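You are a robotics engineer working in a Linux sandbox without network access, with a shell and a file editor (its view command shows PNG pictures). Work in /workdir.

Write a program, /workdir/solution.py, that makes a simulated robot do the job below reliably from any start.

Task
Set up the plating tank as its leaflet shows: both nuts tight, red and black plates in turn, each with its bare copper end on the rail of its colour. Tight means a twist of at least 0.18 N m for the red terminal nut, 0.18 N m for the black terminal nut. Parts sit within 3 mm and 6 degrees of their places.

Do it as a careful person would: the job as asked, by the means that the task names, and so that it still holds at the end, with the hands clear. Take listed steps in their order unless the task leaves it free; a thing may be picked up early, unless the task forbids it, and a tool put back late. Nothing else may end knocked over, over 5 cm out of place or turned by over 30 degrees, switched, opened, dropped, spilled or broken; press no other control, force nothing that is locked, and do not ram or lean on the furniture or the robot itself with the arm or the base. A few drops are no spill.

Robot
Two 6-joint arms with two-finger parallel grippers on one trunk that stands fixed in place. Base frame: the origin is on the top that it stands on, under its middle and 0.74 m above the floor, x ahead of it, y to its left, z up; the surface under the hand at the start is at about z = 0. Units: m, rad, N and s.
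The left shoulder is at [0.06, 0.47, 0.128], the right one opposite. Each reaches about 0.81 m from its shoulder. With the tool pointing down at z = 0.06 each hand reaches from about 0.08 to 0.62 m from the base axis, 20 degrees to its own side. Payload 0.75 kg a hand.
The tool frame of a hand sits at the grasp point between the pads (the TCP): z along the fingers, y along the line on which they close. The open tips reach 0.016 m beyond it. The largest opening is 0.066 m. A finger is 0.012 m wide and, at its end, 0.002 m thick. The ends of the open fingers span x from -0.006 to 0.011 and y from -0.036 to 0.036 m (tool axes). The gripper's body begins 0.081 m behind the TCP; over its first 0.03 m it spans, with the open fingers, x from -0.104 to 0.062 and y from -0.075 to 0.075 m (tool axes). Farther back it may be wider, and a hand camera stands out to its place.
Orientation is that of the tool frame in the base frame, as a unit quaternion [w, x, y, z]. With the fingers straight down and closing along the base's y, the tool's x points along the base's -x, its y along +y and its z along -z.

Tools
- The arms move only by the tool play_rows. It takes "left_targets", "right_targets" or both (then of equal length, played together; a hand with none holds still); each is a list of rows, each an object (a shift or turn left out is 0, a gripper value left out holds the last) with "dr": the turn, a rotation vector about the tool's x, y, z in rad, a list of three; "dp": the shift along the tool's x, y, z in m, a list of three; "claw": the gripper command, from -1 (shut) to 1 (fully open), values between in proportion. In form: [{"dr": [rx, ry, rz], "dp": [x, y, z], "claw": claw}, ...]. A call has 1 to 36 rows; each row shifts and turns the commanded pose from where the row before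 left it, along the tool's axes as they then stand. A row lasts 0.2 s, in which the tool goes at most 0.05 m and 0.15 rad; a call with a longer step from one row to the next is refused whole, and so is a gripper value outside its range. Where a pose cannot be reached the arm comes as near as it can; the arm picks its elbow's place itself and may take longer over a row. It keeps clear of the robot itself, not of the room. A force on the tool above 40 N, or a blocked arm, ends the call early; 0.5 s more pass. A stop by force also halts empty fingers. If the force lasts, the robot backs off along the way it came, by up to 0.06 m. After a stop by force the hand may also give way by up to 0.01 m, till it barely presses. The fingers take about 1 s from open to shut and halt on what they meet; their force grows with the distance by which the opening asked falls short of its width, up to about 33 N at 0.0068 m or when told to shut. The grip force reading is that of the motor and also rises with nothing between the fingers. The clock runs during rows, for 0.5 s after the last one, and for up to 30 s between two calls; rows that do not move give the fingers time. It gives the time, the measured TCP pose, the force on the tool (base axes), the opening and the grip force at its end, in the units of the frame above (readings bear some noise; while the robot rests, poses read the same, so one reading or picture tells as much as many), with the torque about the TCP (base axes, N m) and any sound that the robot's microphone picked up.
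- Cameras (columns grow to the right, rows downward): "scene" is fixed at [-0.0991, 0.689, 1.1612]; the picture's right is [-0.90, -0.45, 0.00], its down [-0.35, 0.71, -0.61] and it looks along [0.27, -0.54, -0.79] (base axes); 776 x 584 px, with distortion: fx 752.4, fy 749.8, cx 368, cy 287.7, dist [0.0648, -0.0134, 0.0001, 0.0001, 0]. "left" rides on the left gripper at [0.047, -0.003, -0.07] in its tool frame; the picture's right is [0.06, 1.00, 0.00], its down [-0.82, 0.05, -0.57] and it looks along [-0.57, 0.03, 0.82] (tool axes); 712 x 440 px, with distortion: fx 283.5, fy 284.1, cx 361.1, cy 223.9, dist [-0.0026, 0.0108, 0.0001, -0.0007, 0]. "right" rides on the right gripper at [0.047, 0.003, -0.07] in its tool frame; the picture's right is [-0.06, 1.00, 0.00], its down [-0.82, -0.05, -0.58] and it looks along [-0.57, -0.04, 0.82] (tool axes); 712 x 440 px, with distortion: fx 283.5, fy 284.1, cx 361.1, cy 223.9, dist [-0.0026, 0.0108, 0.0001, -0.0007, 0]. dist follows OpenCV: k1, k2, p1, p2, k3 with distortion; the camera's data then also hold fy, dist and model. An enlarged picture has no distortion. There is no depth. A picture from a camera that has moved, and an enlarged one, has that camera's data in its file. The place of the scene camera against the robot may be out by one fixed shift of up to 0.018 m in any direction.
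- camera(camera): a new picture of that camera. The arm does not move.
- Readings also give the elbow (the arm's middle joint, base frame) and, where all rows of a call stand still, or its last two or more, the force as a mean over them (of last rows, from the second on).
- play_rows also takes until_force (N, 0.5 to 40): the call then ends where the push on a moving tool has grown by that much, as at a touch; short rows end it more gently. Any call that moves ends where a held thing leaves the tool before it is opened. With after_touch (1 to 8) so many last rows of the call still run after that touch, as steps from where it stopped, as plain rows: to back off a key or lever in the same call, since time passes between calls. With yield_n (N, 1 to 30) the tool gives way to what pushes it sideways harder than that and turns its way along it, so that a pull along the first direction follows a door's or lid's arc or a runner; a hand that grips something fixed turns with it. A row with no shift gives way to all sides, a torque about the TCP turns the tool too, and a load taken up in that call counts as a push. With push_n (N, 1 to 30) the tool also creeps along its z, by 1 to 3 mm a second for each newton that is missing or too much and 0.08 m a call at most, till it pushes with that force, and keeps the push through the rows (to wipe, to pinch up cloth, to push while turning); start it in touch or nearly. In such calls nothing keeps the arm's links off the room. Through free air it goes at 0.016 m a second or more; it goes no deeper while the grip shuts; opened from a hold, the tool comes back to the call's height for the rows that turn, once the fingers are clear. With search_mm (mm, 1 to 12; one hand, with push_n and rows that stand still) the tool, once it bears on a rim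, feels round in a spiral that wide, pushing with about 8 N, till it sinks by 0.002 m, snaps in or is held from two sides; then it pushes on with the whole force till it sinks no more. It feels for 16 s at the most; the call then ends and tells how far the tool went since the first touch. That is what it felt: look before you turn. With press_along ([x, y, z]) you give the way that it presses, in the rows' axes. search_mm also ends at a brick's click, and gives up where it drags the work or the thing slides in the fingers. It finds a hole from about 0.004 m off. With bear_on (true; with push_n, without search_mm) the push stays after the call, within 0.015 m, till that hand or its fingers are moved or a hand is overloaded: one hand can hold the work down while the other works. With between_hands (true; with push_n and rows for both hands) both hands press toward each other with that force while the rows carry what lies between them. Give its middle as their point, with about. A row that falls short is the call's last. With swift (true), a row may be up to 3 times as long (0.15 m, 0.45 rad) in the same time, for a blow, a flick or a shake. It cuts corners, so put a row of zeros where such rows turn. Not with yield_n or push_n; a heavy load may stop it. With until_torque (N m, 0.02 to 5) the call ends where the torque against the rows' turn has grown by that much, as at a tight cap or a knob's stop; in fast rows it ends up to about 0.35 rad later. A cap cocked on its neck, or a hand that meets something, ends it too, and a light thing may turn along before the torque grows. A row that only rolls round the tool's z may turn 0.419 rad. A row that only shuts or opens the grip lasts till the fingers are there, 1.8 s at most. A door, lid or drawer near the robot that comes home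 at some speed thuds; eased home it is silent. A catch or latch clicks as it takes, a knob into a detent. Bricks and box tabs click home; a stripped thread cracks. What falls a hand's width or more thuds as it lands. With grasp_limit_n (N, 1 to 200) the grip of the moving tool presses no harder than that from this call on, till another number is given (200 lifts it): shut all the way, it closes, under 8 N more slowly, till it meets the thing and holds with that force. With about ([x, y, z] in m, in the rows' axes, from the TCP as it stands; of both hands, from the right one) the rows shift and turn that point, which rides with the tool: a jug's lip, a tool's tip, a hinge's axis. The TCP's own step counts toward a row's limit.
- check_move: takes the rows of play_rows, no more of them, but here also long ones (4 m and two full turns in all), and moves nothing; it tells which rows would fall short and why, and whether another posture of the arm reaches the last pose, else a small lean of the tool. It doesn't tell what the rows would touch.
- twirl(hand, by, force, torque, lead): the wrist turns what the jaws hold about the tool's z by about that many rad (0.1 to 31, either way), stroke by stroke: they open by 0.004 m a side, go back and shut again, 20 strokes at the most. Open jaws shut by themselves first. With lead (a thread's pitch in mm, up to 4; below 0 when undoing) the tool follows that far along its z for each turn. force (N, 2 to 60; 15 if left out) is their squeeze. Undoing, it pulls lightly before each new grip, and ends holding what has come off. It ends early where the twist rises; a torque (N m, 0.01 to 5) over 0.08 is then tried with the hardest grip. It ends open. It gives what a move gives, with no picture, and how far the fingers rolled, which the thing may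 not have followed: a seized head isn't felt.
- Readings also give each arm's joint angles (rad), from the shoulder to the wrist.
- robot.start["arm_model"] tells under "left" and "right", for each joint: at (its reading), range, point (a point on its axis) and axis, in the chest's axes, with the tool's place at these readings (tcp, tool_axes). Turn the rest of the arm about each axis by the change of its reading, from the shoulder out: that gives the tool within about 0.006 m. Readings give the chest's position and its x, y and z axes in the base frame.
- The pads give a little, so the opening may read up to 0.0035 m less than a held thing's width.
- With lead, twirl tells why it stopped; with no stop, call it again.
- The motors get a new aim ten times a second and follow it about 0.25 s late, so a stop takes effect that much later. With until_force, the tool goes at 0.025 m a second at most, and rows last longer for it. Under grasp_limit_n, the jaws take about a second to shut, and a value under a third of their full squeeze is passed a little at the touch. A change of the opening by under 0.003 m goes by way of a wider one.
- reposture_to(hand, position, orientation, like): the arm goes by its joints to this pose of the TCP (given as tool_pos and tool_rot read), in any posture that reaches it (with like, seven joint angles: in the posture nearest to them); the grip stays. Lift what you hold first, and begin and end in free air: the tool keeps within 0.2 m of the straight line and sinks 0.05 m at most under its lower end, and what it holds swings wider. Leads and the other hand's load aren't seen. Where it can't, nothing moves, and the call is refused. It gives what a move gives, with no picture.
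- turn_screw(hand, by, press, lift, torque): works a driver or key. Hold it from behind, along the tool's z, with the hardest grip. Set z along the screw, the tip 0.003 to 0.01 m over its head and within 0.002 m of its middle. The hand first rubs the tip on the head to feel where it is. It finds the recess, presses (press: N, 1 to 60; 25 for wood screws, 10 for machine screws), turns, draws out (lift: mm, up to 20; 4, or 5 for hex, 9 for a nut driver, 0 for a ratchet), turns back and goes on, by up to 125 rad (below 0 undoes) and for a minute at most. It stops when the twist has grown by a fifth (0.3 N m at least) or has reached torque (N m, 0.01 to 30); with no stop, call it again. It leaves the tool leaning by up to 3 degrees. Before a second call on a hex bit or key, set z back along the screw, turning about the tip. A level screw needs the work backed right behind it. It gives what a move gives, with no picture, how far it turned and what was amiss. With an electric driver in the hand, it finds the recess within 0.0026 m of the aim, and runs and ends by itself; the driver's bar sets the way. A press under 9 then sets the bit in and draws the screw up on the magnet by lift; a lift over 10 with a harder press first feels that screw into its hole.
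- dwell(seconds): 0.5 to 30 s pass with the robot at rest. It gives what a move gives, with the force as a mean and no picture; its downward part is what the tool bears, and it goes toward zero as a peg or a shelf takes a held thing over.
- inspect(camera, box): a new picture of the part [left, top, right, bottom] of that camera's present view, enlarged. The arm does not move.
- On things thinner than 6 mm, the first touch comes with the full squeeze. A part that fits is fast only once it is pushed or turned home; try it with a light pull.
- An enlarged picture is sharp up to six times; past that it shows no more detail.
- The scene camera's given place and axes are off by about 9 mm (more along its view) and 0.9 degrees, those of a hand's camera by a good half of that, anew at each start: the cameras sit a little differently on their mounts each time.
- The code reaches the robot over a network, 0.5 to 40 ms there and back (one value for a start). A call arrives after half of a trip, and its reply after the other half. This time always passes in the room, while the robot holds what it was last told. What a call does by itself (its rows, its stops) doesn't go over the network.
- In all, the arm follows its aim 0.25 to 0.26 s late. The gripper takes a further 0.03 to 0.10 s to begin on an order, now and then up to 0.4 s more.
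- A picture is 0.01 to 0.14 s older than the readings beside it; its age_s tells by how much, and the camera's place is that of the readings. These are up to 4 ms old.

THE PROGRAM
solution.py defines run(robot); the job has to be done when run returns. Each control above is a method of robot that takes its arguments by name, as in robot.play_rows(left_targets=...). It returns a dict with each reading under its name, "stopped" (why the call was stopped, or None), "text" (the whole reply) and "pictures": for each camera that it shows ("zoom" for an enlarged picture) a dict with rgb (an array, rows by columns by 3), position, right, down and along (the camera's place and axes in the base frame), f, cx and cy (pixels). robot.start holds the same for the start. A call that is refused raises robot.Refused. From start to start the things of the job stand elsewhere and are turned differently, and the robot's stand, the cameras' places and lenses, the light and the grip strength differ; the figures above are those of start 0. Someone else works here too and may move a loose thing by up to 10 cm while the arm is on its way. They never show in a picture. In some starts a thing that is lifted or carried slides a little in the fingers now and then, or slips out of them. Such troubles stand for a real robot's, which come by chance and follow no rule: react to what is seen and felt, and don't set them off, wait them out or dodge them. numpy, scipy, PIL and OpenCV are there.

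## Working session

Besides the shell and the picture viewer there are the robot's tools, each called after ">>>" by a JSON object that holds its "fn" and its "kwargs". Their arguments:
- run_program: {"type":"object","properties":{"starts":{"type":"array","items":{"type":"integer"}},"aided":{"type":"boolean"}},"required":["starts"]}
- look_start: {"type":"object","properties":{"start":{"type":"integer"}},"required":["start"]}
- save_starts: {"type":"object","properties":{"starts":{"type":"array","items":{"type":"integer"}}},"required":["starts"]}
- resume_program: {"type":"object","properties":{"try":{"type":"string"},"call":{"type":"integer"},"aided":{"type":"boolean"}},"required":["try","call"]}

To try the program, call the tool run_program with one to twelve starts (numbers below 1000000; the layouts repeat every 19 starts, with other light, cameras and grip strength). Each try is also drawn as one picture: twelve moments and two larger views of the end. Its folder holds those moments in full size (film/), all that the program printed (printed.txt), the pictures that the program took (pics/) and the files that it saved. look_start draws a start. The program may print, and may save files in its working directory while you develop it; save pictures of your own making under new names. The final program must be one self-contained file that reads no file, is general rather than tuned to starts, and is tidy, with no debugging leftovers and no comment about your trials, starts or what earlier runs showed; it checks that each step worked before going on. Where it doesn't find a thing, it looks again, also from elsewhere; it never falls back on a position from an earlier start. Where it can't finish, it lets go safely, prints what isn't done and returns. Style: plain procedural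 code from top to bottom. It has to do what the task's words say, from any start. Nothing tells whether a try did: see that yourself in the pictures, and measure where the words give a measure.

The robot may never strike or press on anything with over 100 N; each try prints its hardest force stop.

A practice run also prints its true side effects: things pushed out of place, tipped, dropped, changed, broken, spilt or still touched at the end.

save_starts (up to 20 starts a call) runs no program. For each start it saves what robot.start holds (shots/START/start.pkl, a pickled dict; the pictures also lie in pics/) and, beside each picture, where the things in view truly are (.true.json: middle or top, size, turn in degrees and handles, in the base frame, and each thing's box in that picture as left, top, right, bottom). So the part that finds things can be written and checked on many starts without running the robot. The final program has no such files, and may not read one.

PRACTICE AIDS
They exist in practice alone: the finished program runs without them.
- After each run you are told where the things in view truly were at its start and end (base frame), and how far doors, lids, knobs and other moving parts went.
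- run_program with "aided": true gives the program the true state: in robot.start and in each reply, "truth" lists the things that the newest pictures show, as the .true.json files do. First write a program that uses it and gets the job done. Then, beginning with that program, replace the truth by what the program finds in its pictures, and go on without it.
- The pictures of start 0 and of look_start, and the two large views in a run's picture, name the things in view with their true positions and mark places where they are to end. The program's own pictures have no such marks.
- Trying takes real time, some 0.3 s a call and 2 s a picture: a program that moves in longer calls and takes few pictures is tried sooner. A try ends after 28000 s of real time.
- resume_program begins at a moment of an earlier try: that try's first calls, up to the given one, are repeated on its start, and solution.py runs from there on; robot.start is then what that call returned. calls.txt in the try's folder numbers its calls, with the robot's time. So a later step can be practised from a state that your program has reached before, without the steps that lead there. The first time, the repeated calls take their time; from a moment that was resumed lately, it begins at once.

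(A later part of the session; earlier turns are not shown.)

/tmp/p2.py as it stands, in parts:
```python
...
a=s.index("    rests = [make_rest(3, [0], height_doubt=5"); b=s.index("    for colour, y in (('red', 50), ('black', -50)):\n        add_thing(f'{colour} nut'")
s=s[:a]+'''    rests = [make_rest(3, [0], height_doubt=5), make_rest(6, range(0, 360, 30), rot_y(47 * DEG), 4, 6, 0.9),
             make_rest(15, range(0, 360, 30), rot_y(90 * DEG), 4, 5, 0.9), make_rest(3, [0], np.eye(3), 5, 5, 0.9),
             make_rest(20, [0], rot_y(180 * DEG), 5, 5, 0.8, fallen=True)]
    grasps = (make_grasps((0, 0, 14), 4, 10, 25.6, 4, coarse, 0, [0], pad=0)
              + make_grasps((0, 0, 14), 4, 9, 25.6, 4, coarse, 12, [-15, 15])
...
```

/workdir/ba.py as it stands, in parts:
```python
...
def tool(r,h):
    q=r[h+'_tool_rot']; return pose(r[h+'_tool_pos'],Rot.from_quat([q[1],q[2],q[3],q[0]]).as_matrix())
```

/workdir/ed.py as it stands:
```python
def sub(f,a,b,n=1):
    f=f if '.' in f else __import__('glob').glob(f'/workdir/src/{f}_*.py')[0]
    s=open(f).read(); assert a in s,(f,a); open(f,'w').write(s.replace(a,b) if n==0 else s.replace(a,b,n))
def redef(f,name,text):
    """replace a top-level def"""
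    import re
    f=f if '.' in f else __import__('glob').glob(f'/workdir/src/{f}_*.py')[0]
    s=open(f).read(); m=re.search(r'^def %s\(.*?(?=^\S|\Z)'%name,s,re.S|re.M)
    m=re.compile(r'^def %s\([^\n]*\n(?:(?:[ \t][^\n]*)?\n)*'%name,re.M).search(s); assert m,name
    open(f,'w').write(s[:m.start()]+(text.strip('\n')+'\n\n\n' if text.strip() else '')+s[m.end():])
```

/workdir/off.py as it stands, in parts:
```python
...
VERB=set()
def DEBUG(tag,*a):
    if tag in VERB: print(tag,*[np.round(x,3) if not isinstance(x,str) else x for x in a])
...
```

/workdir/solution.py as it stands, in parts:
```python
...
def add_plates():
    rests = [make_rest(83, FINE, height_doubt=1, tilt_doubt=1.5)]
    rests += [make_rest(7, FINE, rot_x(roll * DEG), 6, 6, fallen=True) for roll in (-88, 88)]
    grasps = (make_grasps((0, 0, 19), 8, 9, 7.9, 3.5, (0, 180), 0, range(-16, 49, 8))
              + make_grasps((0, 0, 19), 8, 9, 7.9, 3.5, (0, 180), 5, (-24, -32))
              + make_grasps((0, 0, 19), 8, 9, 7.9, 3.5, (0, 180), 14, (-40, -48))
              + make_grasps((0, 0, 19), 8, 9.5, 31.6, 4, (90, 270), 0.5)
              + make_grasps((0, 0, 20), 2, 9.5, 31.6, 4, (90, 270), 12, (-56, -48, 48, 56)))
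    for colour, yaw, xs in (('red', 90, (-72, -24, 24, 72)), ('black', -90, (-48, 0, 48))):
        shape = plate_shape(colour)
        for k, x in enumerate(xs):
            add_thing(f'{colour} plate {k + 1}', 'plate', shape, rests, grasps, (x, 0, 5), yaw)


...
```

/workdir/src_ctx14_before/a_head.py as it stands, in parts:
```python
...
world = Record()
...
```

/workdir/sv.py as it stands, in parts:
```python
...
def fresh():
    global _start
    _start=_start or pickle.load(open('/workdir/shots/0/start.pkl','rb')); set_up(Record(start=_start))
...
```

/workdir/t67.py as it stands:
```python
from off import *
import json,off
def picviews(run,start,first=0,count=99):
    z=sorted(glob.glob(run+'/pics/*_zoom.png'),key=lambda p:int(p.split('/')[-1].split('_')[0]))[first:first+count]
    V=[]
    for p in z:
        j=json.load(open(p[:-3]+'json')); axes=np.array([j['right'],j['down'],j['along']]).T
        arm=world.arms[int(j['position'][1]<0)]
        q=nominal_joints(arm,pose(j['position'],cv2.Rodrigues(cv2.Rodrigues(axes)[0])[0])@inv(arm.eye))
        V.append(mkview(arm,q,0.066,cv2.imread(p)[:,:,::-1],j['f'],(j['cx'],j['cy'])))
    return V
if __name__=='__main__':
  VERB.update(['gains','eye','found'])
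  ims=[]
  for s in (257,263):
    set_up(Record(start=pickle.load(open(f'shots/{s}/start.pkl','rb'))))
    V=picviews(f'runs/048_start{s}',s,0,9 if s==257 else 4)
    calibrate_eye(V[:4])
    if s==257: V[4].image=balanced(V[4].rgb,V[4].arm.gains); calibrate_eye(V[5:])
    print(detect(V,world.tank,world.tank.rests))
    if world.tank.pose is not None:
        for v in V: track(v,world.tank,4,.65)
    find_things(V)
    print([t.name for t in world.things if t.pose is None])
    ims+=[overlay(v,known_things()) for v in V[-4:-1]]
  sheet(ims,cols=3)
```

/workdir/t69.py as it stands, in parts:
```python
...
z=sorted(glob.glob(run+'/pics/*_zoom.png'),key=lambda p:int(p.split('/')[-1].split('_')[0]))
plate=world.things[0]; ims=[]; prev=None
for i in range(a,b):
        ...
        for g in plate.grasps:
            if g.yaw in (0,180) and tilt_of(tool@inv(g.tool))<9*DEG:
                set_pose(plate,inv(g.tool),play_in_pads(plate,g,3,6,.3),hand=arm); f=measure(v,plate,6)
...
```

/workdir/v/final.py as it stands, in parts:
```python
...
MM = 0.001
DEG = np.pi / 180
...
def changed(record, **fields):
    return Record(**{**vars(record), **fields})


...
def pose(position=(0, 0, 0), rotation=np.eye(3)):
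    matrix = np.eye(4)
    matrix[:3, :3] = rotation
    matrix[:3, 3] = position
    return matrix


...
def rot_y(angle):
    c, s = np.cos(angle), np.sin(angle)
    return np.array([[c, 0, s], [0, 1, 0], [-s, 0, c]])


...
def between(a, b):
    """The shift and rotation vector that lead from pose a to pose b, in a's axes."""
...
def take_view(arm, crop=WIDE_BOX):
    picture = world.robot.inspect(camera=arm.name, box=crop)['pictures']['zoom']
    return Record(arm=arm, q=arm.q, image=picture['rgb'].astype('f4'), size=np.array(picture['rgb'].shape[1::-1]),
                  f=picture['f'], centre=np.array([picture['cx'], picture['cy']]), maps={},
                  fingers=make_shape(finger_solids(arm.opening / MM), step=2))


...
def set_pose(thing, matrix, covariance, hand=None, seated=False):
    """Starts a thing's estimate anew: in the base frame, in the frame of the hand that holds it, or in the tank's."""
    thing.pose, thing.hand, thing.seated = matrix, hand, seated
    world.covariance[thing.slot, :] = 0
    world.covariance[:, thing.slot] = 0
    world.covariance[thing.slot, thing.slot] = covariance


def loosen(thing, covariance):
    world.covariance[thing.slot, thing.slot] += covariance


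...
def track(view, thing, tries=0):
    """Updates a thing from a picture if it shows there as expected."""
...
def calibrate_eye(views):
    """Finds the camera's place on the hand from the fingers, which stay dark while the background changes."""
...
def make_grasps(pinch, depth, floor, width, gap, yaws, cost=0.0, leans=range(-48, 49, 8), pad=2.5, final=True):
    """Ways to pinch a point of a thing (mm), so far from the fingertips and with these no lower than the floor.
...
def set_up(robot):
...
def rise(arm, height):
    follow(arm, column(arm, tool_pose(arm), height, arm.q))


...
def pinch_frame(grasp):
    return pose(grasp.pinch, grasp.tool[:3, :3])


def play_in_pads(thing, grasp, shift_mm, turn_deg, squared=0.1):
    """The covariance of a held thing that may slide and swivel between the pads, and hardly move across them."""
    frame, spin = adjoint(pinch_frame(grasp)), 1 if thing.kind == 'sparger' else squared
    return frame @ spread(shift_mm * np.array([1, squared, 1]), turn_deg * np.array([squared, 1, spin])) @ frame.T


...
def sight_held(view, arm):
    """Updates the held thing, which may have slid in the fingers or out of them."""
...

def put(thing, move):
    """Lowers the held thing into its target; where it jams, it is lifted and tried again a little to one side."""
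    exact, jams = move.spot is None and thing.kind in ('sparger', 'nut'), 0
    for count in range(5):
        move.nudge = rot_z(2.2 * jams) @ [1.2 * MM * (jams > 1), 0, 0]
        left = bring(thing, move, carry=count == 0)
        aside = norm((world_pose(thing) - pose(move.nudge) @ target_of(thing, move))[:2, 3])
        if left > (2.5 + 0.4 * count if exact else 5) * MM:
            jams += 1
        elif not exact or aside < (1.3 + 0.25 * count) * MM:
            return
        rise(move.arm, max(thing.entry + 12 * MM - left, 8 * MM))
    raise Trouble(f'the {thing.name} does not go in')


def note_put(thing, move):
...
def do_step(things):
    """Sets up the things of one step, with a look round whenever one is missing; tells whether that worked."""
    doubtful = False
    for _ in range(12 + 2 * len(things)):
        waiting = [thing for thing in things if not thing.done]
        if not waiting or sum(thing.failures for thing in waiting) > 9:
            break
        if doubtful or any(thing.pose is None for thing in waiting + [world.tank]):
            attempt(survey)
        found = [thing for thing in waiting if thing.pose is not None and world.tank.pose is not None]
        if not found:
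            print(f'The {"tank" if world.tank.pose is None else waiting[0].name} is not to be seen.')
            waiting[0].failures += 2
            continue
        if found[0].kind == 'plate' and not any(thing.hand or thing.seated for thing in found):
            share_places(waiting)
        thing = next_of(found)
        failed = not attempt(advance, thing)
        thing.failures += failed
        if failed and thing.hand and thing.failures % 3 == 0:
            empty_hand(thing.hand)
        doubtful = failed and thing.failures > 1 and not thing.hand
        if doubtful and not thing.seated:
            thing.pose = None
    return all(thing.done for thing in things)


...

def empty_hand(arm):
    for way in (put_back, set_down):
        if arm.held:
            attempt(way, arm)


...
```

View /workdir/v/a.png

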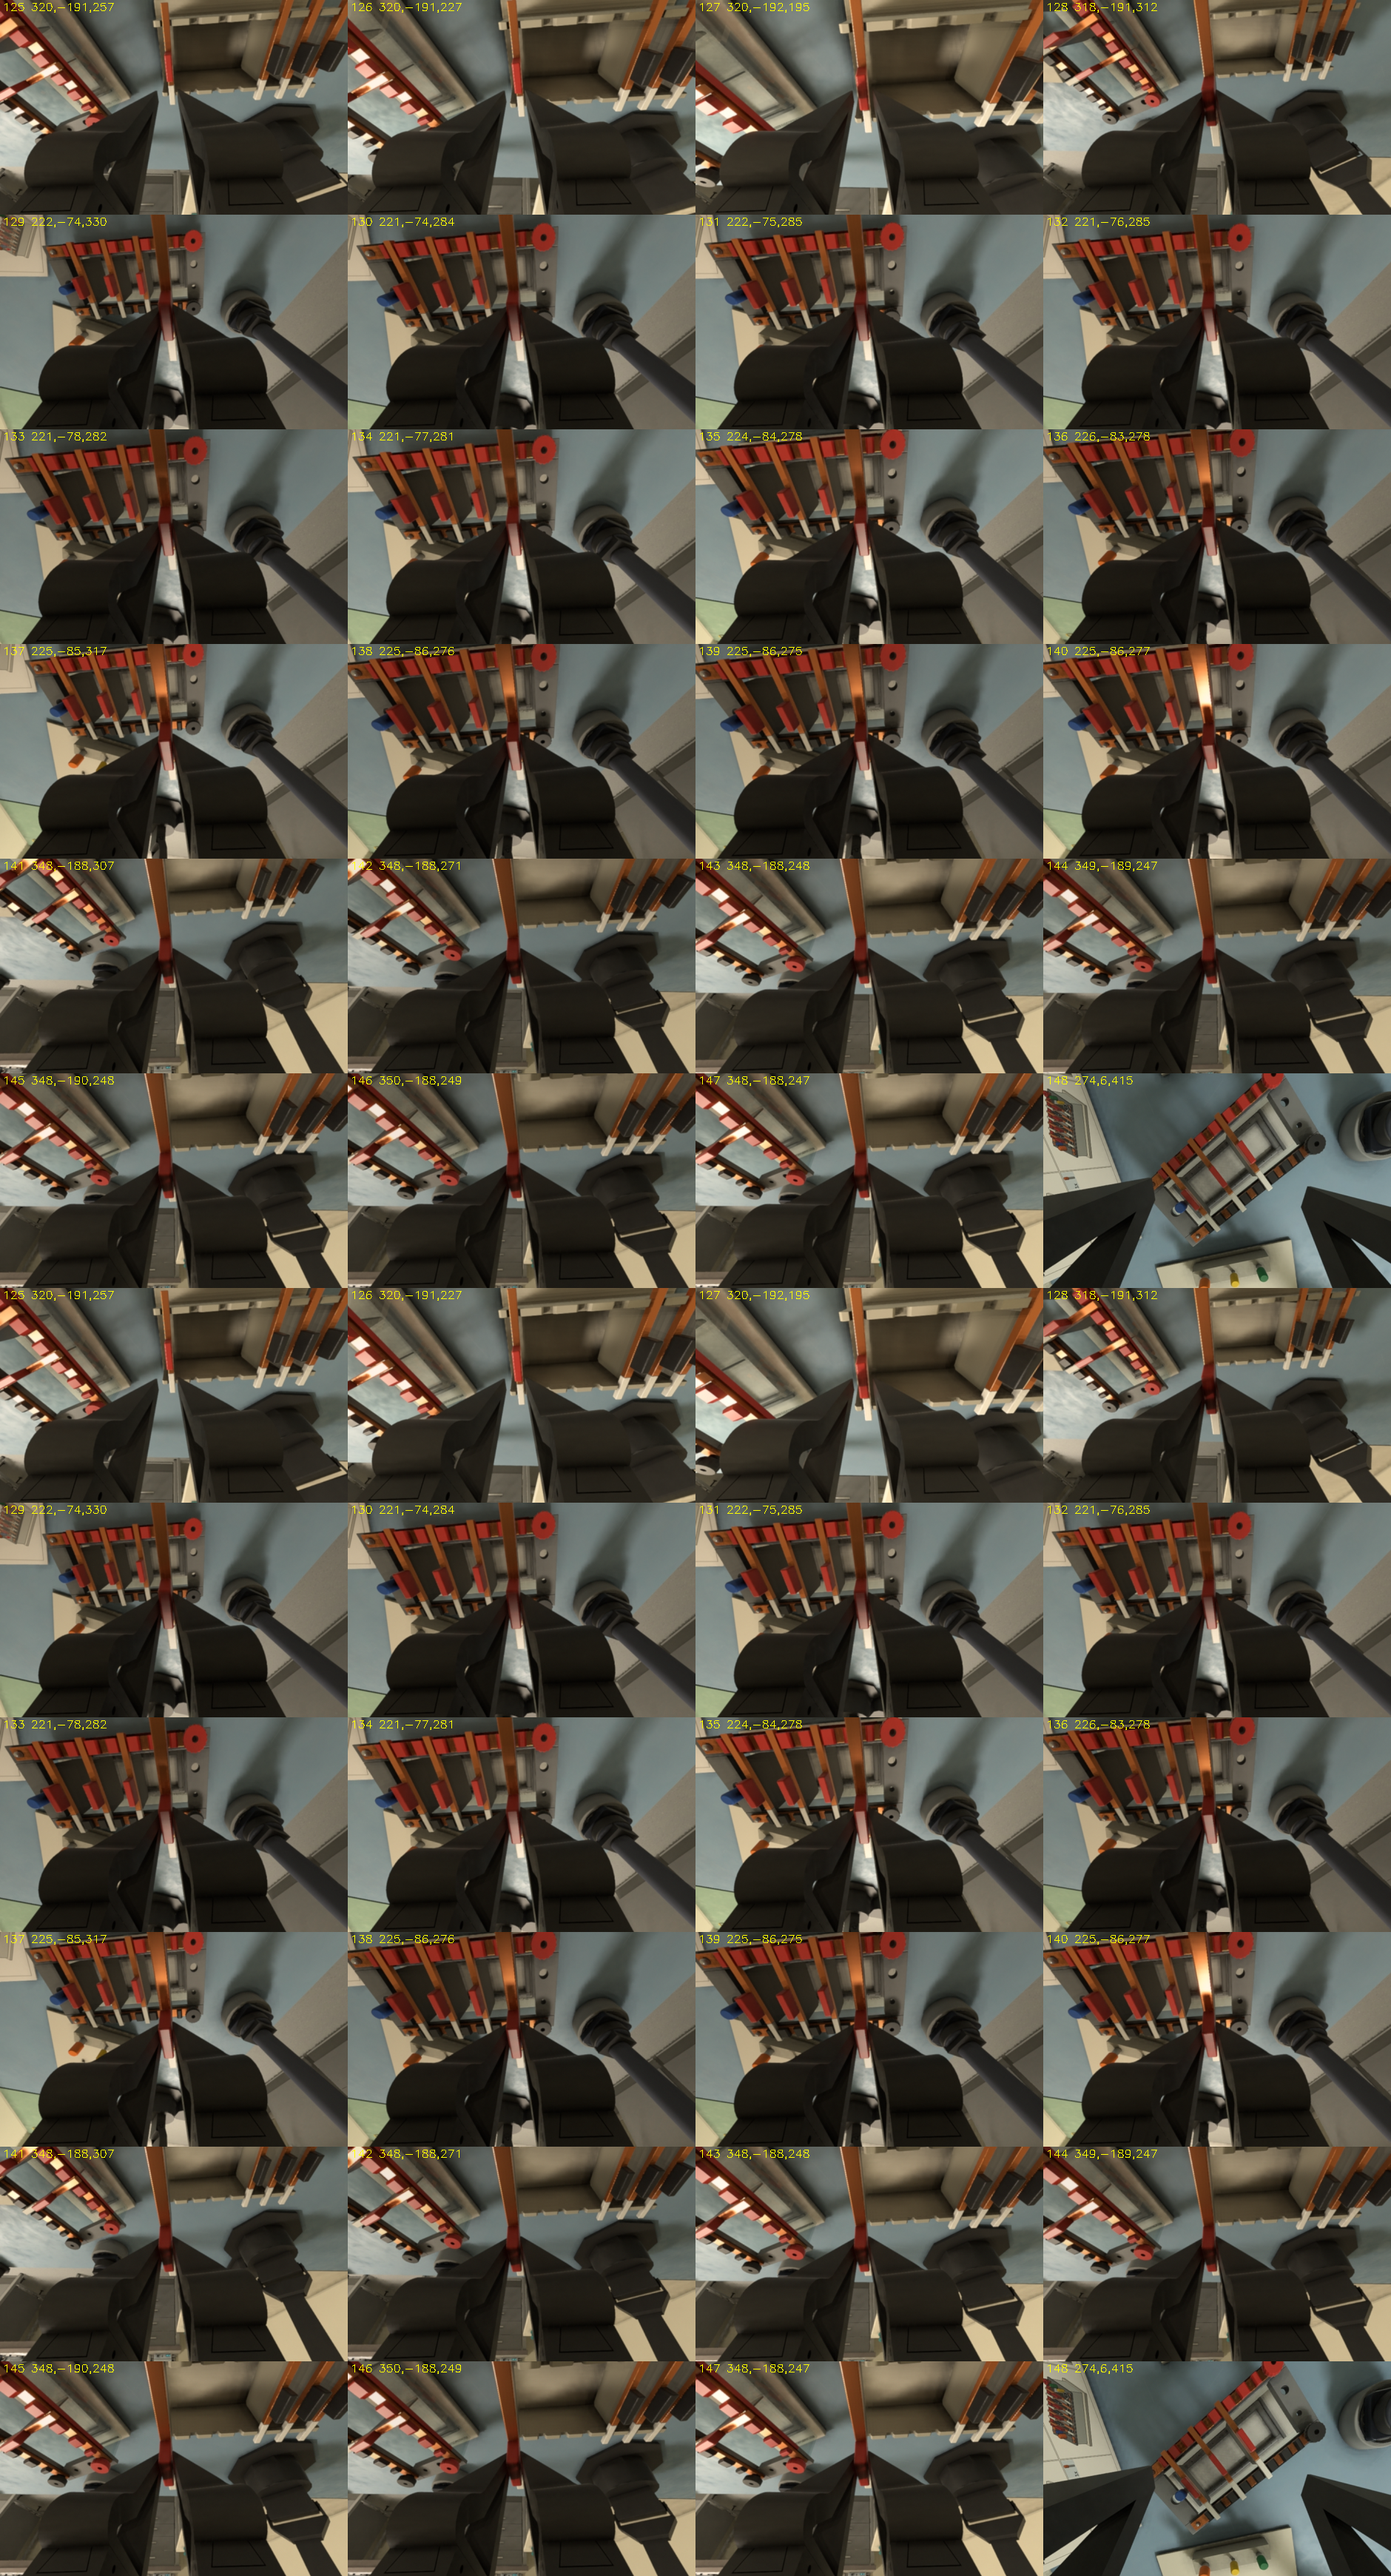

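```bash
cd /workdir; export OMP_NUM_THREADS=1 OPENBLAS_NUM_THREADS=1; grep -n "def tilt_of" -A3 src/*.py; grep -n "def pointing" -A5 src/*.py; sed -i 's/if g.yaw in (0,180) and tilt_of(tool@inv(g.tool))<9\*DEG:/if g.yaw in (0,180) and tilt_of(tool@inv(g.tool))<min(tilt_of(tool@inv(h.tool)) for h in plate.grasps)+5*DEG:/' t69.py; python -c "
from sv import *
fresh(); print([t.name for t in world.things])"; sed -i "s/plate=world.things\[0\]/plate=[t for t in world.things if t.kind=='plate'][0]/" t69.py; python t69.py 256 105 122 && cp v/a.png v/b.png && python t69.py 261 128 148 && python -c "
import cv2,numpy as np
cv2.imwrite('v/c.png',np.vstack([cv2.imread('v/b.png'),cv2.imread('v/a.png')]))"
```

```text
src/a_head.py:87:def tilt_of(matrix):
src/a_head.py-88-    return np.arccos(np.clip(matrix[2, 2], -1, 1))
src/a_head.py-89-
src/a_head.py-90-
src/c_kin.py:53:def pointing(yaw, lean=0.0):
src/c_kin.py-54-    """Fingers down, with the camera on the side of the yaw and the tips leaning toward that side."""
src/c_kin.py-55-    return rot_z(yaw) @ rot_y(-lean) @ np.diag([1.0, -1.0, -1.0])
src/c_kin.py-56-
src/c_kin.py-57-
['tank', 'red plate 1', 'red plate 2', 'red plate 3', 'red plate 4', 'black plate 1', 'black plate 2', 'black plate 3', 'sparger', 'red rail', 'black rail', 'heater', 'probe', 'thermometer', 'leaflet', 'red nut', 'black nut']
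0 0 0.7235112700079073 0.44989130143717276 0.2826816228913409
0 180 0.7235112700079073 0.9703491806811592 0.2518296807517984
105 808_ q0.99 sn0.84 sup178 x -0.8 z  0.6 sw -0.1±0.3 | q0.97 sn0.83 sup178 x -0.9 z  0.8 sw -0.3±0.5 | q0.97 sn0.83 sup178 x -0.9 z  0.8 sw -0.3±0.5
106 811_ q0.57 sn0.48 sup100 x  0.3 z  2.1 sw -0.3±0.4 | q0.57 sn0.48 sup106 x  0.3 z  2.0 sw -0.4±1.7 | q0.64 sn0.53 sup114 x -0.3 z  3.7 sw  3.1±1.0
107 813_ q0.62 sn0.54 sup111 x -0.5 z  4.7 sw  3.1±0.4 | q0.62 sn0.54 sup111 x -0.4 z  4.7 sw  2.8±1.7 | q0.62 sn0.54 sup110 x -0.3 z  4.3 sw  1.8±2.8
108 815_ q0.61 sn0.53 sup111 x -0.3 z  4.5 sw  1.8±0.4 | q0.63 sn0.55 sup112 x -0.3 z  4.5 sw  1.9±1.7 | q0.61 sn0.53 sup111 x -0.3 z  4.4 sw  1.5±2.9
109 820_ q0.63 sn0.55 sup114 x -0.3 z  4.4 sw  1.5±0.4 | q0.63 sn0.55 sup115 x -0.3 z  4.4 sw  1.5±1.7 | q0.63 sn0.55 sup114 x -0.3 z  4.4 sw  1.5±2.9
110 832_ q0.65 sn0.49 sup123 x -2.0 z  4.6 sw  1.5±0.4 | q0.67 sn0.55 sup127 x -2.0 z  5.0 sw  0.4±1.7 | q0.66 sn0.57 sup131 x -1.3 z  4.4 sw -4.3±2.9
111 837_ q0.64 sn0.56 sup128 x -1.3 z  4.5 sw -4.4±0.4 | q0.64 sn0.56 sup127 x -1.3 z  4.4 sw -4.6±1.7 | q0.64 sn0.54 sup134 x -0.7 z  3.9 sw -8.0±2.0
112 841_ q0.62 sn0.53 sup131 x -0.6 z  3.8 sw -8.0±0.4 | q0.62 sn0.54 sup133 x -0.5 z  3.8 sw -8.5±1.4 | q0.65 sn0.57 sup136 x -0.3 z  3.4 sw -9.1±1.8
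113 855_ q0.76 sn0.70 sup163 x -1.9 z  4.3 sw -9.2±0.4 | q0.73 sn0.68 sup159 x -1.6 z  4.1 sw-10.2±1.3 | q0.72 sn0.66 sup157 x -1.4 z  3.7 sw-11.1±1.6
114 857_ q0.74 sn0.69 sup161 x -1.4 z  3.9 sw-11.0±0.4 | q0.73 sn0.68 sup160 x -1.5 z  4.0 sw-10.9±1.2 | q0.73 sn0.68 sup159 x -1.5 z  3.9 sw-10.8±1.6
115 875_ q0.80 sn0.68 sup175 x -4.1 z  4.8 sw-10.9±0.4 | q0.81 sn0.68 sup179 x -3.8 z  4.7 sw-12.0±1.1 | q0.81 sn0.67 sup190 x -1.8 z  5.7 sw-20.6±0.3
116 878_ q0.84 sn0.69 sup197 x -1.8 z  5.7 sw-20.6±0.2 | q0.83 sn0.69 sup194 x -1.8 z  5.7 sw-20.5±0.3 | q0.84 sn0.69 sup197 x -1.8 z  5.7 sw-20.5±0.3
117 880_ q0.84 sn0.71 sup195 x -1.8 z  5.8 sw-20.6±0.2 | q0.83 sn0.71 sup192 x -1.8 z  5.8 sw-20.6±0.3 | q0.83 sn0.71 sup192 x -1.8 z  5.8 sw-20.6±0.3
118 883_ q0.83 sn0.71 sup191 x -1.8 z  5.8 sw-20.6±0.2 | q0.82 sn0.71 sup189 x -1.8 z  5.8 sw-20.6±0.3 | q0.84 sn0.72 sup193 x -1.8 z  5.8 sw-20.6±0.3
119 886_ q0.83 sn0.71 sup191 x -1.8 z  5.8 sw-20.6±0.2 | q0.83 sn0.71 sup191 x -1.8 z  5.8 sw-20.6±0.3 | q0.83 sn0.71 sup191 x -1.8 z  5.8 sw-20.6±0.3
120 905_ q0.36 sn0.28 sup 82 x -2.4 z  4.6 sw-20.7±0.4 | q0.54 sn0.41 sup129 x -3.4 z  5.7 sw-21.3±1.9 | q0.93 sn0.75 sup211 x -3.4 z  4.4 sw-43.6±0.5
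121 909_ q0.91 sn0.72 sup205 x -3.0 z  3.8 sw-43.7±0.3 | q0.91 sn0.75 sup209 x -2.6 z  4.0 sw-44.4±0.4 | q0.91 sn0.75 sup209 x -2.6 z  4.0 sw-44.5±0.4
-8 0 2.776691146800842 0.8599997870413303 5.136512091754742
-8 180 2.776691146800842 0.37648565145112994 0.527722075875783
0 0 5.288866581399466 0.8528538183944855 3.6656974518530685
0 180 5.288866581399466 0.40097400564588237 1.3251108502383295
128 928_ q0.66 sn0.53 sup154 x -1.0 z  0.8 sw  0.0±0.3 | q0.69 sn0.60 sup107 x -1.1 z  0.8 sw  0.2±0.7 | q0.80 sn0.54 sup138 x  0.1 z  2.1 sw -9.5±1.1
129 931_ q0.68 sn0.47 sup167 x  0.1 z  2.2 sw -9.5±0.4 | q0.78 sn0.54 sup183 x -0.1 z  2.3 sw -8.5±1.7 | q0.84 sn0.61 sup193 x -0.9 z  2.8 sw -1.5±0.9
130 935_ q0.77 sn0.58 sup186 x -1.7 z  3.6 sw -1.5±0.3 | q0.77 sn0.59 sup186 x -1.8 z  3.8 sw -1.7±0.8 | q0.80 sn0.61 sup191 x -1.7 z  4.0 sw -1.9±0.9
131 950_ q0.80 sn0.61 sup191 x -1.9 z  4.7 sw -1.8±0.3 | q0.80 sn0.61 sup194 x -2.1 z  4.7 sw -1.6±0.8 | q0.79 sn0.61 sup192 x -2.0 z  4.4 sw -1.4±0.9
132 967_ q0.70 sn0.61 sup173 x -2.5 z  3.7 sw -1.4±0.4 | q0.79 sn0.66 sup186 x -2.4 z  4.6 sw  0.3±0.9 | q0.84 sn0.68 sup196 x -3.0 z  5.2 sw  4.4±0.9
133 970_ q0.88 sn0.73 sup209 x -3.5 z  5.6 sw  4.5±0.3 | q0.87 sn0.73 sup208 x -3.6 z  5.4 sw  4.8±0.8 | q0.87 sn0.72 sup205 x -3.6 z  5.3 sw  4.9±0.8
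134 972_ q0.90 sn0.75 sup206 x -3.7 z  5.5 sw  4.9±0.3 | q0.90 sn0.76 sup206 x -3.8 z  5.5 sw  4.9±0.8 | q0.90 sn0.75 sup206 x -3.8 z  5.5 sw  4.9±0.8
135 975_ q0.83 sn0.71 sup198 x -3.6 z  5.4 sw  4.9±0.3 | q0.83 sn0.70 sup197 x -3.6 z  5.5 sw  4.7±0.8 | q0.82 sn0.69 sup194 x -3.6 z  5.5 sw  4.6±0.8
136 990_ q0.59 sn0.42 sup157 x -3.9 z  4.7 sw  4.6±0.4 | q0.84 sn0.52 sup188 x -4.1 z  4.6 sw  6.2±0.9 | q0.79 sn0.59 sup184 x -4.4 z  4.8 sw 10.9±0.8
137 993_ q0.72 sn0.57 sup176 x -4.6 z  5.0 sw 10.9±0.3 | q0.72 sn0.57 sup173 x -4.5 z  4.8 sw 11.0±0.7 | q0.68 sn0.55 sup167 x -4.5 z  4.7 sw 11.1±0.8
138 998_ q0.71 sn0.55 sup172 x -4.4 z  4.8 sw 11.1±0.3 | q0.74 sn0.61 sup175 x -4.3 z  4.8 sw 11.0±0.7 | q0.78 sn0.59 sup190 x -4.4 z  4.8 sw 11.1±0.7
139 1002 q0.75 sn0.55 sup181 x -4.4 z  4.8 sw 11.1±0.3 | q0.75 sn0.56 sup180 x -4.4 z  4.9 sw 11.0±0.7 | q0.73 sn0.55 sup178 x -4.4 z  4.9 sw 10.9±0.8
140 1021 q0.53 sn0.31 sup143 x -5.0 z  4.4 sw 10.9±0.4 | q0.61 sn0.40 sup148 x -4.9 z  4.3 sw 12.0±0.7 | q0.62 sn0.44 sup145 x -4.3 z  5.2 sw 18.2±0.9
141 1024 q0.76 sn0.49 sup161 x -4.2 z  5.3 sw 18.1±0.3 | q0.81 sn0.53 sup173 x -4.5 z  6.2 sw 17.5±0.7 | q0.90 sn0.77 sup181 x -5.5 z  5.3 sw 11.4±1.5
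142 1026 q0.89 sn0.77 sup165 x -5.6 z  5.4 sw 11.4±0.4 | q0.88 sn0.77 sup173 x -5.3 z  5.1 sw 11.3±0.8 | q0.88 sn0.77 sup166 x -5.3 z  5.2 sw 10.8±1.5
143 1029 q0.90 sn0.77 sup169 x -5.2 z  5.1 sw 10.8±0.4 | q0.91 sn0.77 sup172 x -5.2 z  5.0 sw 11.1±0.9 | q0.90 sn0.77 sup170 x -5.2 z  5.0 sw 10.8±1.5
144 1041 q0.82 sn0.72 sup168 x -4.8 z  4.6 sw 10.8±0.4 | q0.85 sn0.74 sup172 x -5.0 z  4.9 sw 11.1±1.2 | q0.87 sn0.75 sup175 x -5.1 z  4.9 sw 11.4±1.5
145 1057 q0.88 sn0.75 sup168 x -5.0 z  4.9 sw 11.4±0.4 | q0.89 sn0.75 sup174 x -5.2 z  5.1 sw 11.4±1.2 | q0.86 sn0.75 sup166 x -5.0 z  4.8 sw 11.7±1.3
146 1072 q0.91 sn0.77 sup181 x -4.9 z  4.8 sw 11.7±0.4 | q0.90 sn0.76 sup180 x -4.8 z  4.7 sw 12.1±1.2 | q0.88 sn0.76 sup171 x -5.0 z  4.8 sw 12.5±1.5
147 1084 q0.90 sn0.78 sup173 x -4.9 z  4.9 sw 12.5±0.4 | q0.91 sn0.80 sup180 x -5.0 z  4.9 sw 13.0±1.2 | q0.90 sn0.79 sup176 x -5.0 z  4.9 sw 13.5±1.4
```

```bash
cd /workdir; python - <<'E'
import glob,re,collections
S=collections.defaultdict(lambda:[0,0,0,0]); bad=[]
for f in sorted(glob.glob('runs/0[34]*_start*/debug.txt')):
    cur=None
    for l in open(f):
        if l.startswith('====='): cur=None
        m=re.match(r'plan (red|black) plate \d (\w+) (-?\d+) (\d+) ([\d.]+) (.*)',l)
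        if m: cur=('edge' if int(m[4])%180==0 else 'face', 'direct' if 'direct' in m[6] else 'relay', 'lean>24' if abs(int(m[3]))>24 else 'up'); S[cur][0]+=1; j=t=0
        if cur and l.startswith('left '):
            if float(l.split()[4])>5 and not j: S[cur][1]+=1; j=1; bad.append((f[5:17],cur,l.split()[4]))
        if cur and l.startswith('TROUBLE') and not t: t=1; S[cur][2 if 'slid' in l else 3]+=1; bad.append((f[5:17],cur,l[8:60].strip()))
for k in sorted(S): print(k,S[k])
for b in bad: print(*b)
E
grep -h "^plan .* plate" runs/04[47]*/debug.txt | awk '{print $6,$7,int($8)}' | sort -n -k3 | uniq -c | tr '\n' ';'
```

```text
('edge', 'direct', 'lean>24') [9, 2, 1, 2]
('edge', 'direct', 'up') [144, 1, 7, 4]
('edge', 'relay', 'up') [9, 0, 1, 0]
('face', 'direct', 'lean>24') [23, 1, 0, 2]
('face', 'direct', 'up') [173, 0, 9, 5]
('face', 'relay', 'lean>24') [4, 0, 0, 2]
032_start191 ('edge', 'direct', 'up') the red plate 1 has slid in the fingers
032_start192 ('edge', 'direct', 'up') the right arm was stopped (stopped in row 10 (right
032_start192 ('edge', 'direct', 'up') the right arm was stopped (stopped in row 11 (right
032_start192 ('edge', 'direct', 'up') the right arm was stopped (stopped in row 10 (right
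032_start194 ('edge', 'direct', 'up') the red plate 1 has slid in the fingers
032_start195 ('edge', 'direct', 'up') the red plate 3 has slid in the fingers
032_start195 ('edge', 'relay', 'up') the red plate 3 has slid in the fingers
032_start195 ('edge', 'direct', 'up') the red plate 3 has slid in the fingers
032_start195 ('edge', 'direct', 'up') 57.4
032_start196 ('face', 'direct', 'up') the right arm was stopped (stopped in row 9 (right h
032_start196 ('face', 'direct', 'up') the right arm was stopped (stopped in row 10 (right
032_start197 ('face', 'direct', 'up') the black plate 2 has slid in the fingers
032_start197 ('face', 'direct', 'up') the right arm was stopped (stopped in row 9 (right h
032_start197 ('face', 'direct', 'up') the black plate 1 has slid in the fingers
032_start199 ('face', 'direct', 'lean>24') 8.62
032_start200 ('edge', 'direct', 'up') the red plate 4 has slid in the fingers
032_start200 ('face', 'direct', 'up') the black plate 3 has slid in the fingers
038_start214 ('edge', 'direct', 'lean>24') the red plate 4 has slid in the fingers
038_start214 ('edge', 'direct', 'lean>24') 52.12
038_start214 ('edge', 'direct', 'lean>24') the red plate 4 does not go in
038_start214 ('edge', 'direct', 'lean>24') 51.4
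038_start214 ('edge', 'direct', 'lean>24') the red plate 4 does not go in
038_start214 ('face', 'direct', 'up') the red plate 2 has slid in the fingers
038_start224 ('face', 'direct', 'up') the red plate 1 has slid in the fingers
038_start224 ('face', 'direct', 'up') the black plate 3 has slid in the fingers
038_start224 ('face', 'direct', 'up') the right arm was stopped (stopped in row 9 (right h
044_start216 ('face', 'direct', 'up') the black plate 3 has slid in the fingers
044_start227 ('edge', 'direct', 'up') the red plate 2 has slid in the fingers
044_start231 ('face', 'relay', 'lean>24') the right arm was stopped (stopped in row 8 (right h
044_start231 ('face', 'relay', 'lean>24') the black plate 1 is not where it was
044_start231 ('face', 'direct', 'lean>24') the black plate 1 is not where it was
047_start237 ('face', 'direct', 'up') the right arm was stopped (stopped in row 12 (right
047_start237 ('face', 'direct', 'up') the black plate 3 has slid in the fingers
047_start237 ('face', 'direct', 'lean>24') the black plate 2 is not where it was
047_start253 ('edge', 'direct', 'up') the tank is not where it was
047_start255 ('edge', 'direct', 'up') the red plate 1 has slid in the fingers
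047_start255 ('face', 'direct', 'up') the red plate 2 has slid in the fingers
      1 -16 180 0;      1 -24 270 0;      1 -8 0 0;      1 -8 180 0;      2 -8 270 0;     13 0 0 0;     33 0 180 0;      7 0 270 0;      8 0 90 0;      3 16 0 0;      3 16 180 0;      5 8 0 0;      6 8 180 0;      4 8 90 0;      2 -16 90 1;      8 -8 270 1;     24 -8 90 1;      1 0 0 1;      2 0 270 1;     11 0 90 1;      2 16 270 1;      2 16 90 1;      2 24 0 1;      2 24 180 1;      1 24 270 1;      2 24 90 1;      2 -16 90 2;      1 -8 270 2;      3 -8 90 2;      1 0 0 2;      1 16 180 2;      1 16 90 2;      1 32 270 2;      1 40 180 2;      2 8 180 2;      1 -16 270 3;      1 -24 270 3;      1 -8 90 3;      1 16 180 3;      3 32 270 3;      1 -24 270 4;      1 0 180 4;      1 32 90 5;      2 40 270 5;      1 40 90 5;      1 48 270 8;      1 -24 180 10;      1 -40 270 11;      1 -48 270 17;      1 -56 270 66;      1 56 90 69;
```

```bash
cd /workdir; export OMP_NUM_THREADS=1 OPENBLAS_NUM_THREADS=1; cat > e22.py <<'E'
from ed import *
sub('g','''    grasps = (make_grasps((0, 0, 19), 8, 9, 7.9, 3.5, (0, 180), 0, range(-16, 49, 8))
              + make_grasps((0, 0, 19), 8, 9, 7.9, 3.5, (0, 180), 5, (-24, -32))
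              + make_grasps((0, 0, 19), 8, 9, 7.9, 3.5, (0, 180), 14, (-40, -48))
''','''    # Pinched on the faces of its tab, a plate is seen edge-on and its swivel hardly shows; so those grasps cost more.
    grasps = (make_grasps((0, 0, 19), 8, 9, 7.9, 3.5, (0, 180), 6, range(-16, 49, 8))
              + make_grasps((0, 0, 19), 8, 9, 7.9, 3.5, (0, 180), 10, (-24, -32))
              + make_grasps((0, 0, 19), 8, 9, 7.9, 3.5, (0, 180), 17, (-40, -48))
''')
sub('k','''def put(thing, move):''','''def dodge_rim(plate, move):
    """Aims a plate's foot back from a rim that it has met, which has swung it farther the way that it was off."""
    arm, before, frame = move.arm, plate.pose, pinch_frame(move.arm.grasp)
    loosen(plate, play_in_pads(plate, arm.grasp, 0.7, 8, 0.03))
    track(take_view(arm), plate, tries=8)
    swung = between(before @ frame, plate.pose @ frame)[4]
    DEBUG('swung', swung / DEG)
    arm.grasp = changed(arm.grasp, tool=inv(plate.pose))
    move.turn = move.turn @ frame @ pose(rotation=rot_y(-np.clip(swung, -3.5 * DEG, 3.5 * DEG))) @ inv(frame)


def put(thing, move):''')
sub('k','''        rise(move.arm, max(thing.entry + 12 * MM - left, 8 * MM))
''','''        rise(move.arm, max(thing.entry + 12 * MM - left, 8 * MM))
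        if thing.kind == 'plate' and left > thing.entry / 2:
            dodge_rim(thing, move)
''')
sub('m','''            empty_hand(thing.hand)
        doubtful''','''            # A plate that lay flat on the table could not be taken up again.
            empty_hand(thing.hand, [put_back] if thing.kind == 'plate' else [put_back, set_down])
        doubtful''')
sub('m','''def empty_hand(arm):
    for way in (put_back, set_down):''','''def empty_hand(arm, ways):
    for way in ways:''')
sub('m','''        empty_hand(arm)
''','''        empty_hand(arm, [put_back, set_down])
''')
E
python e22.py; grep -n "empty_hand" src/*.py
cat > t70.py <<'E'
from t67 import *
import off
VERB.add('swung')
for s,a,b,yaw,lean in ((256,105,116,180,0),(261,128,141,0,0)):
  set_up(Record(start=pickle.load(open(f'shots/{s}/start.pkl','rb')))); run=f'runs/048_start{s}'
  V=picviews(run,s,0,9); calibrate_eye(V[:4]); calibrate_eye(V[5:]); arm=world.arms[1]; print(arm.gains)
  z=sorted(glob.glob(run+'/pics/*_zoom.png'),key=lambda p:int(p.split('/')[-1].split('_')[0]))
  plate=world.things[1]; g=[g for g in plate.grasps if g.yaw==yaw and g.lean==lean][0]
  set_pose(plate,inv(g.tool),play_in_pads(plate,g,1.5,2,.3),hand=arm); arm.held,arm.grasp,arm.opening=plate,g,.0065
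  move=Record(arm=arm,grasp=g,turn=np.eye(4)); last=None
  for i in range(a,b):
    p=z[i]; j=json.load(open(p[:-3]+'json')); n=int(p.split('/')[-1].split('_')[0])
    world.robot=Record(inspect=lambda **k:{'pictures':{'zoom':dict(j,rgb=cv2.imread(p)[:,:,::-1])}})
    try:
        if last and n-last>9: dodge_rim(plate,move); print(i,'jam; aim',between(np.eye(4),move.turn)[3:]/DEG)
        sight_held(take_view(arm),arm)
    except Trouble as t: print(t)
    print(i,between(pinch_frame(g),g.tool@plate.pose@pinch_frame(g))[[0,2,4]]*[1000,1000,1/DEG]); last=n
E
python t70.py; python final.py; cp solution.py final_v3.py; cp -r src src_ctx14
```

```text
src/m_job.py:103:            empty_hand(thing.hand, [put_back] if thing.kind == 'plate' else [put_back, set_down])
src/m_job.py:134:def empty_hand(arm, ways):
src/m_job.py:147:        empty_hand(arm, [put_back, set_down])
[0.9783 1.0003 1.0214]
105 [-0.742   0.6354 -0.2484]
the red plate 1 has slid in the fingers
106 [-0.3732  5.2559  1.9905]
107 [-0.3929  5.173   2.071 ]
108 [-0.3765  5.1291  2.0983]
109 [-0.3734  5.0871  2.1099]
swung -5.98
110 jam; aim [-0.0002  3.5    -0.0123]
110 [-1.2645  4.7621 -4.2141]
111 [-1.252   4.6253 -4.4237]
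112 [-1.2072  4.5315 -4.6186]
swung -5.765
113 jam; aim [ 0.0188  6.9999 -0.0211]
113 [ -1.6087   4.4352 -10.3807]
114 [ -1.6266   4.3843 -10.3794]
swung -9.936
115 jam; aim [ 0.0551 10.4997 -0.0289]
115 [ -1.7653   5.563  -20.4609]
[0.9689 1.0072 1.0707]
the red plate 1 has slid in the fingers
128 [-3.1455  8.5959 -4.4397]
129 [-3.2213  8.5351 -4.397 ]
130 [-3.2815  8.4982 -4.3726]
swung 2.716
131 jam; aim [-0.0007  2.7161  0.0261]
131 [-3.3384  8.5171 -1.5445]
swung 6.09
132 jam; aim [0.0057 6.216  0.0494]
132 [-3.9861  8.2192  5.1454]
133 [-4.192   8.2081  5.437 ]
134 [-4.3453  8.1965  5.6918]
135 [-4.3021  8.0009  5.88  ]
swung 7.17
136 jam; aim [0.0077 9.716  0.0683]
136 [-4.8628  7.536  13.416 ]
137 [-5.3725  7.1742 13.6807]
138 [-5.2431  7.2032 13.6323]
139 [-5.2385  7.1721 13.6223]
swung -0.0
140 jam; aim [0.0077 9.716  0.0683]
140 [-5.3959  7.6384 17.3309]
unused top ['run']
twice set()
1969 lines
```

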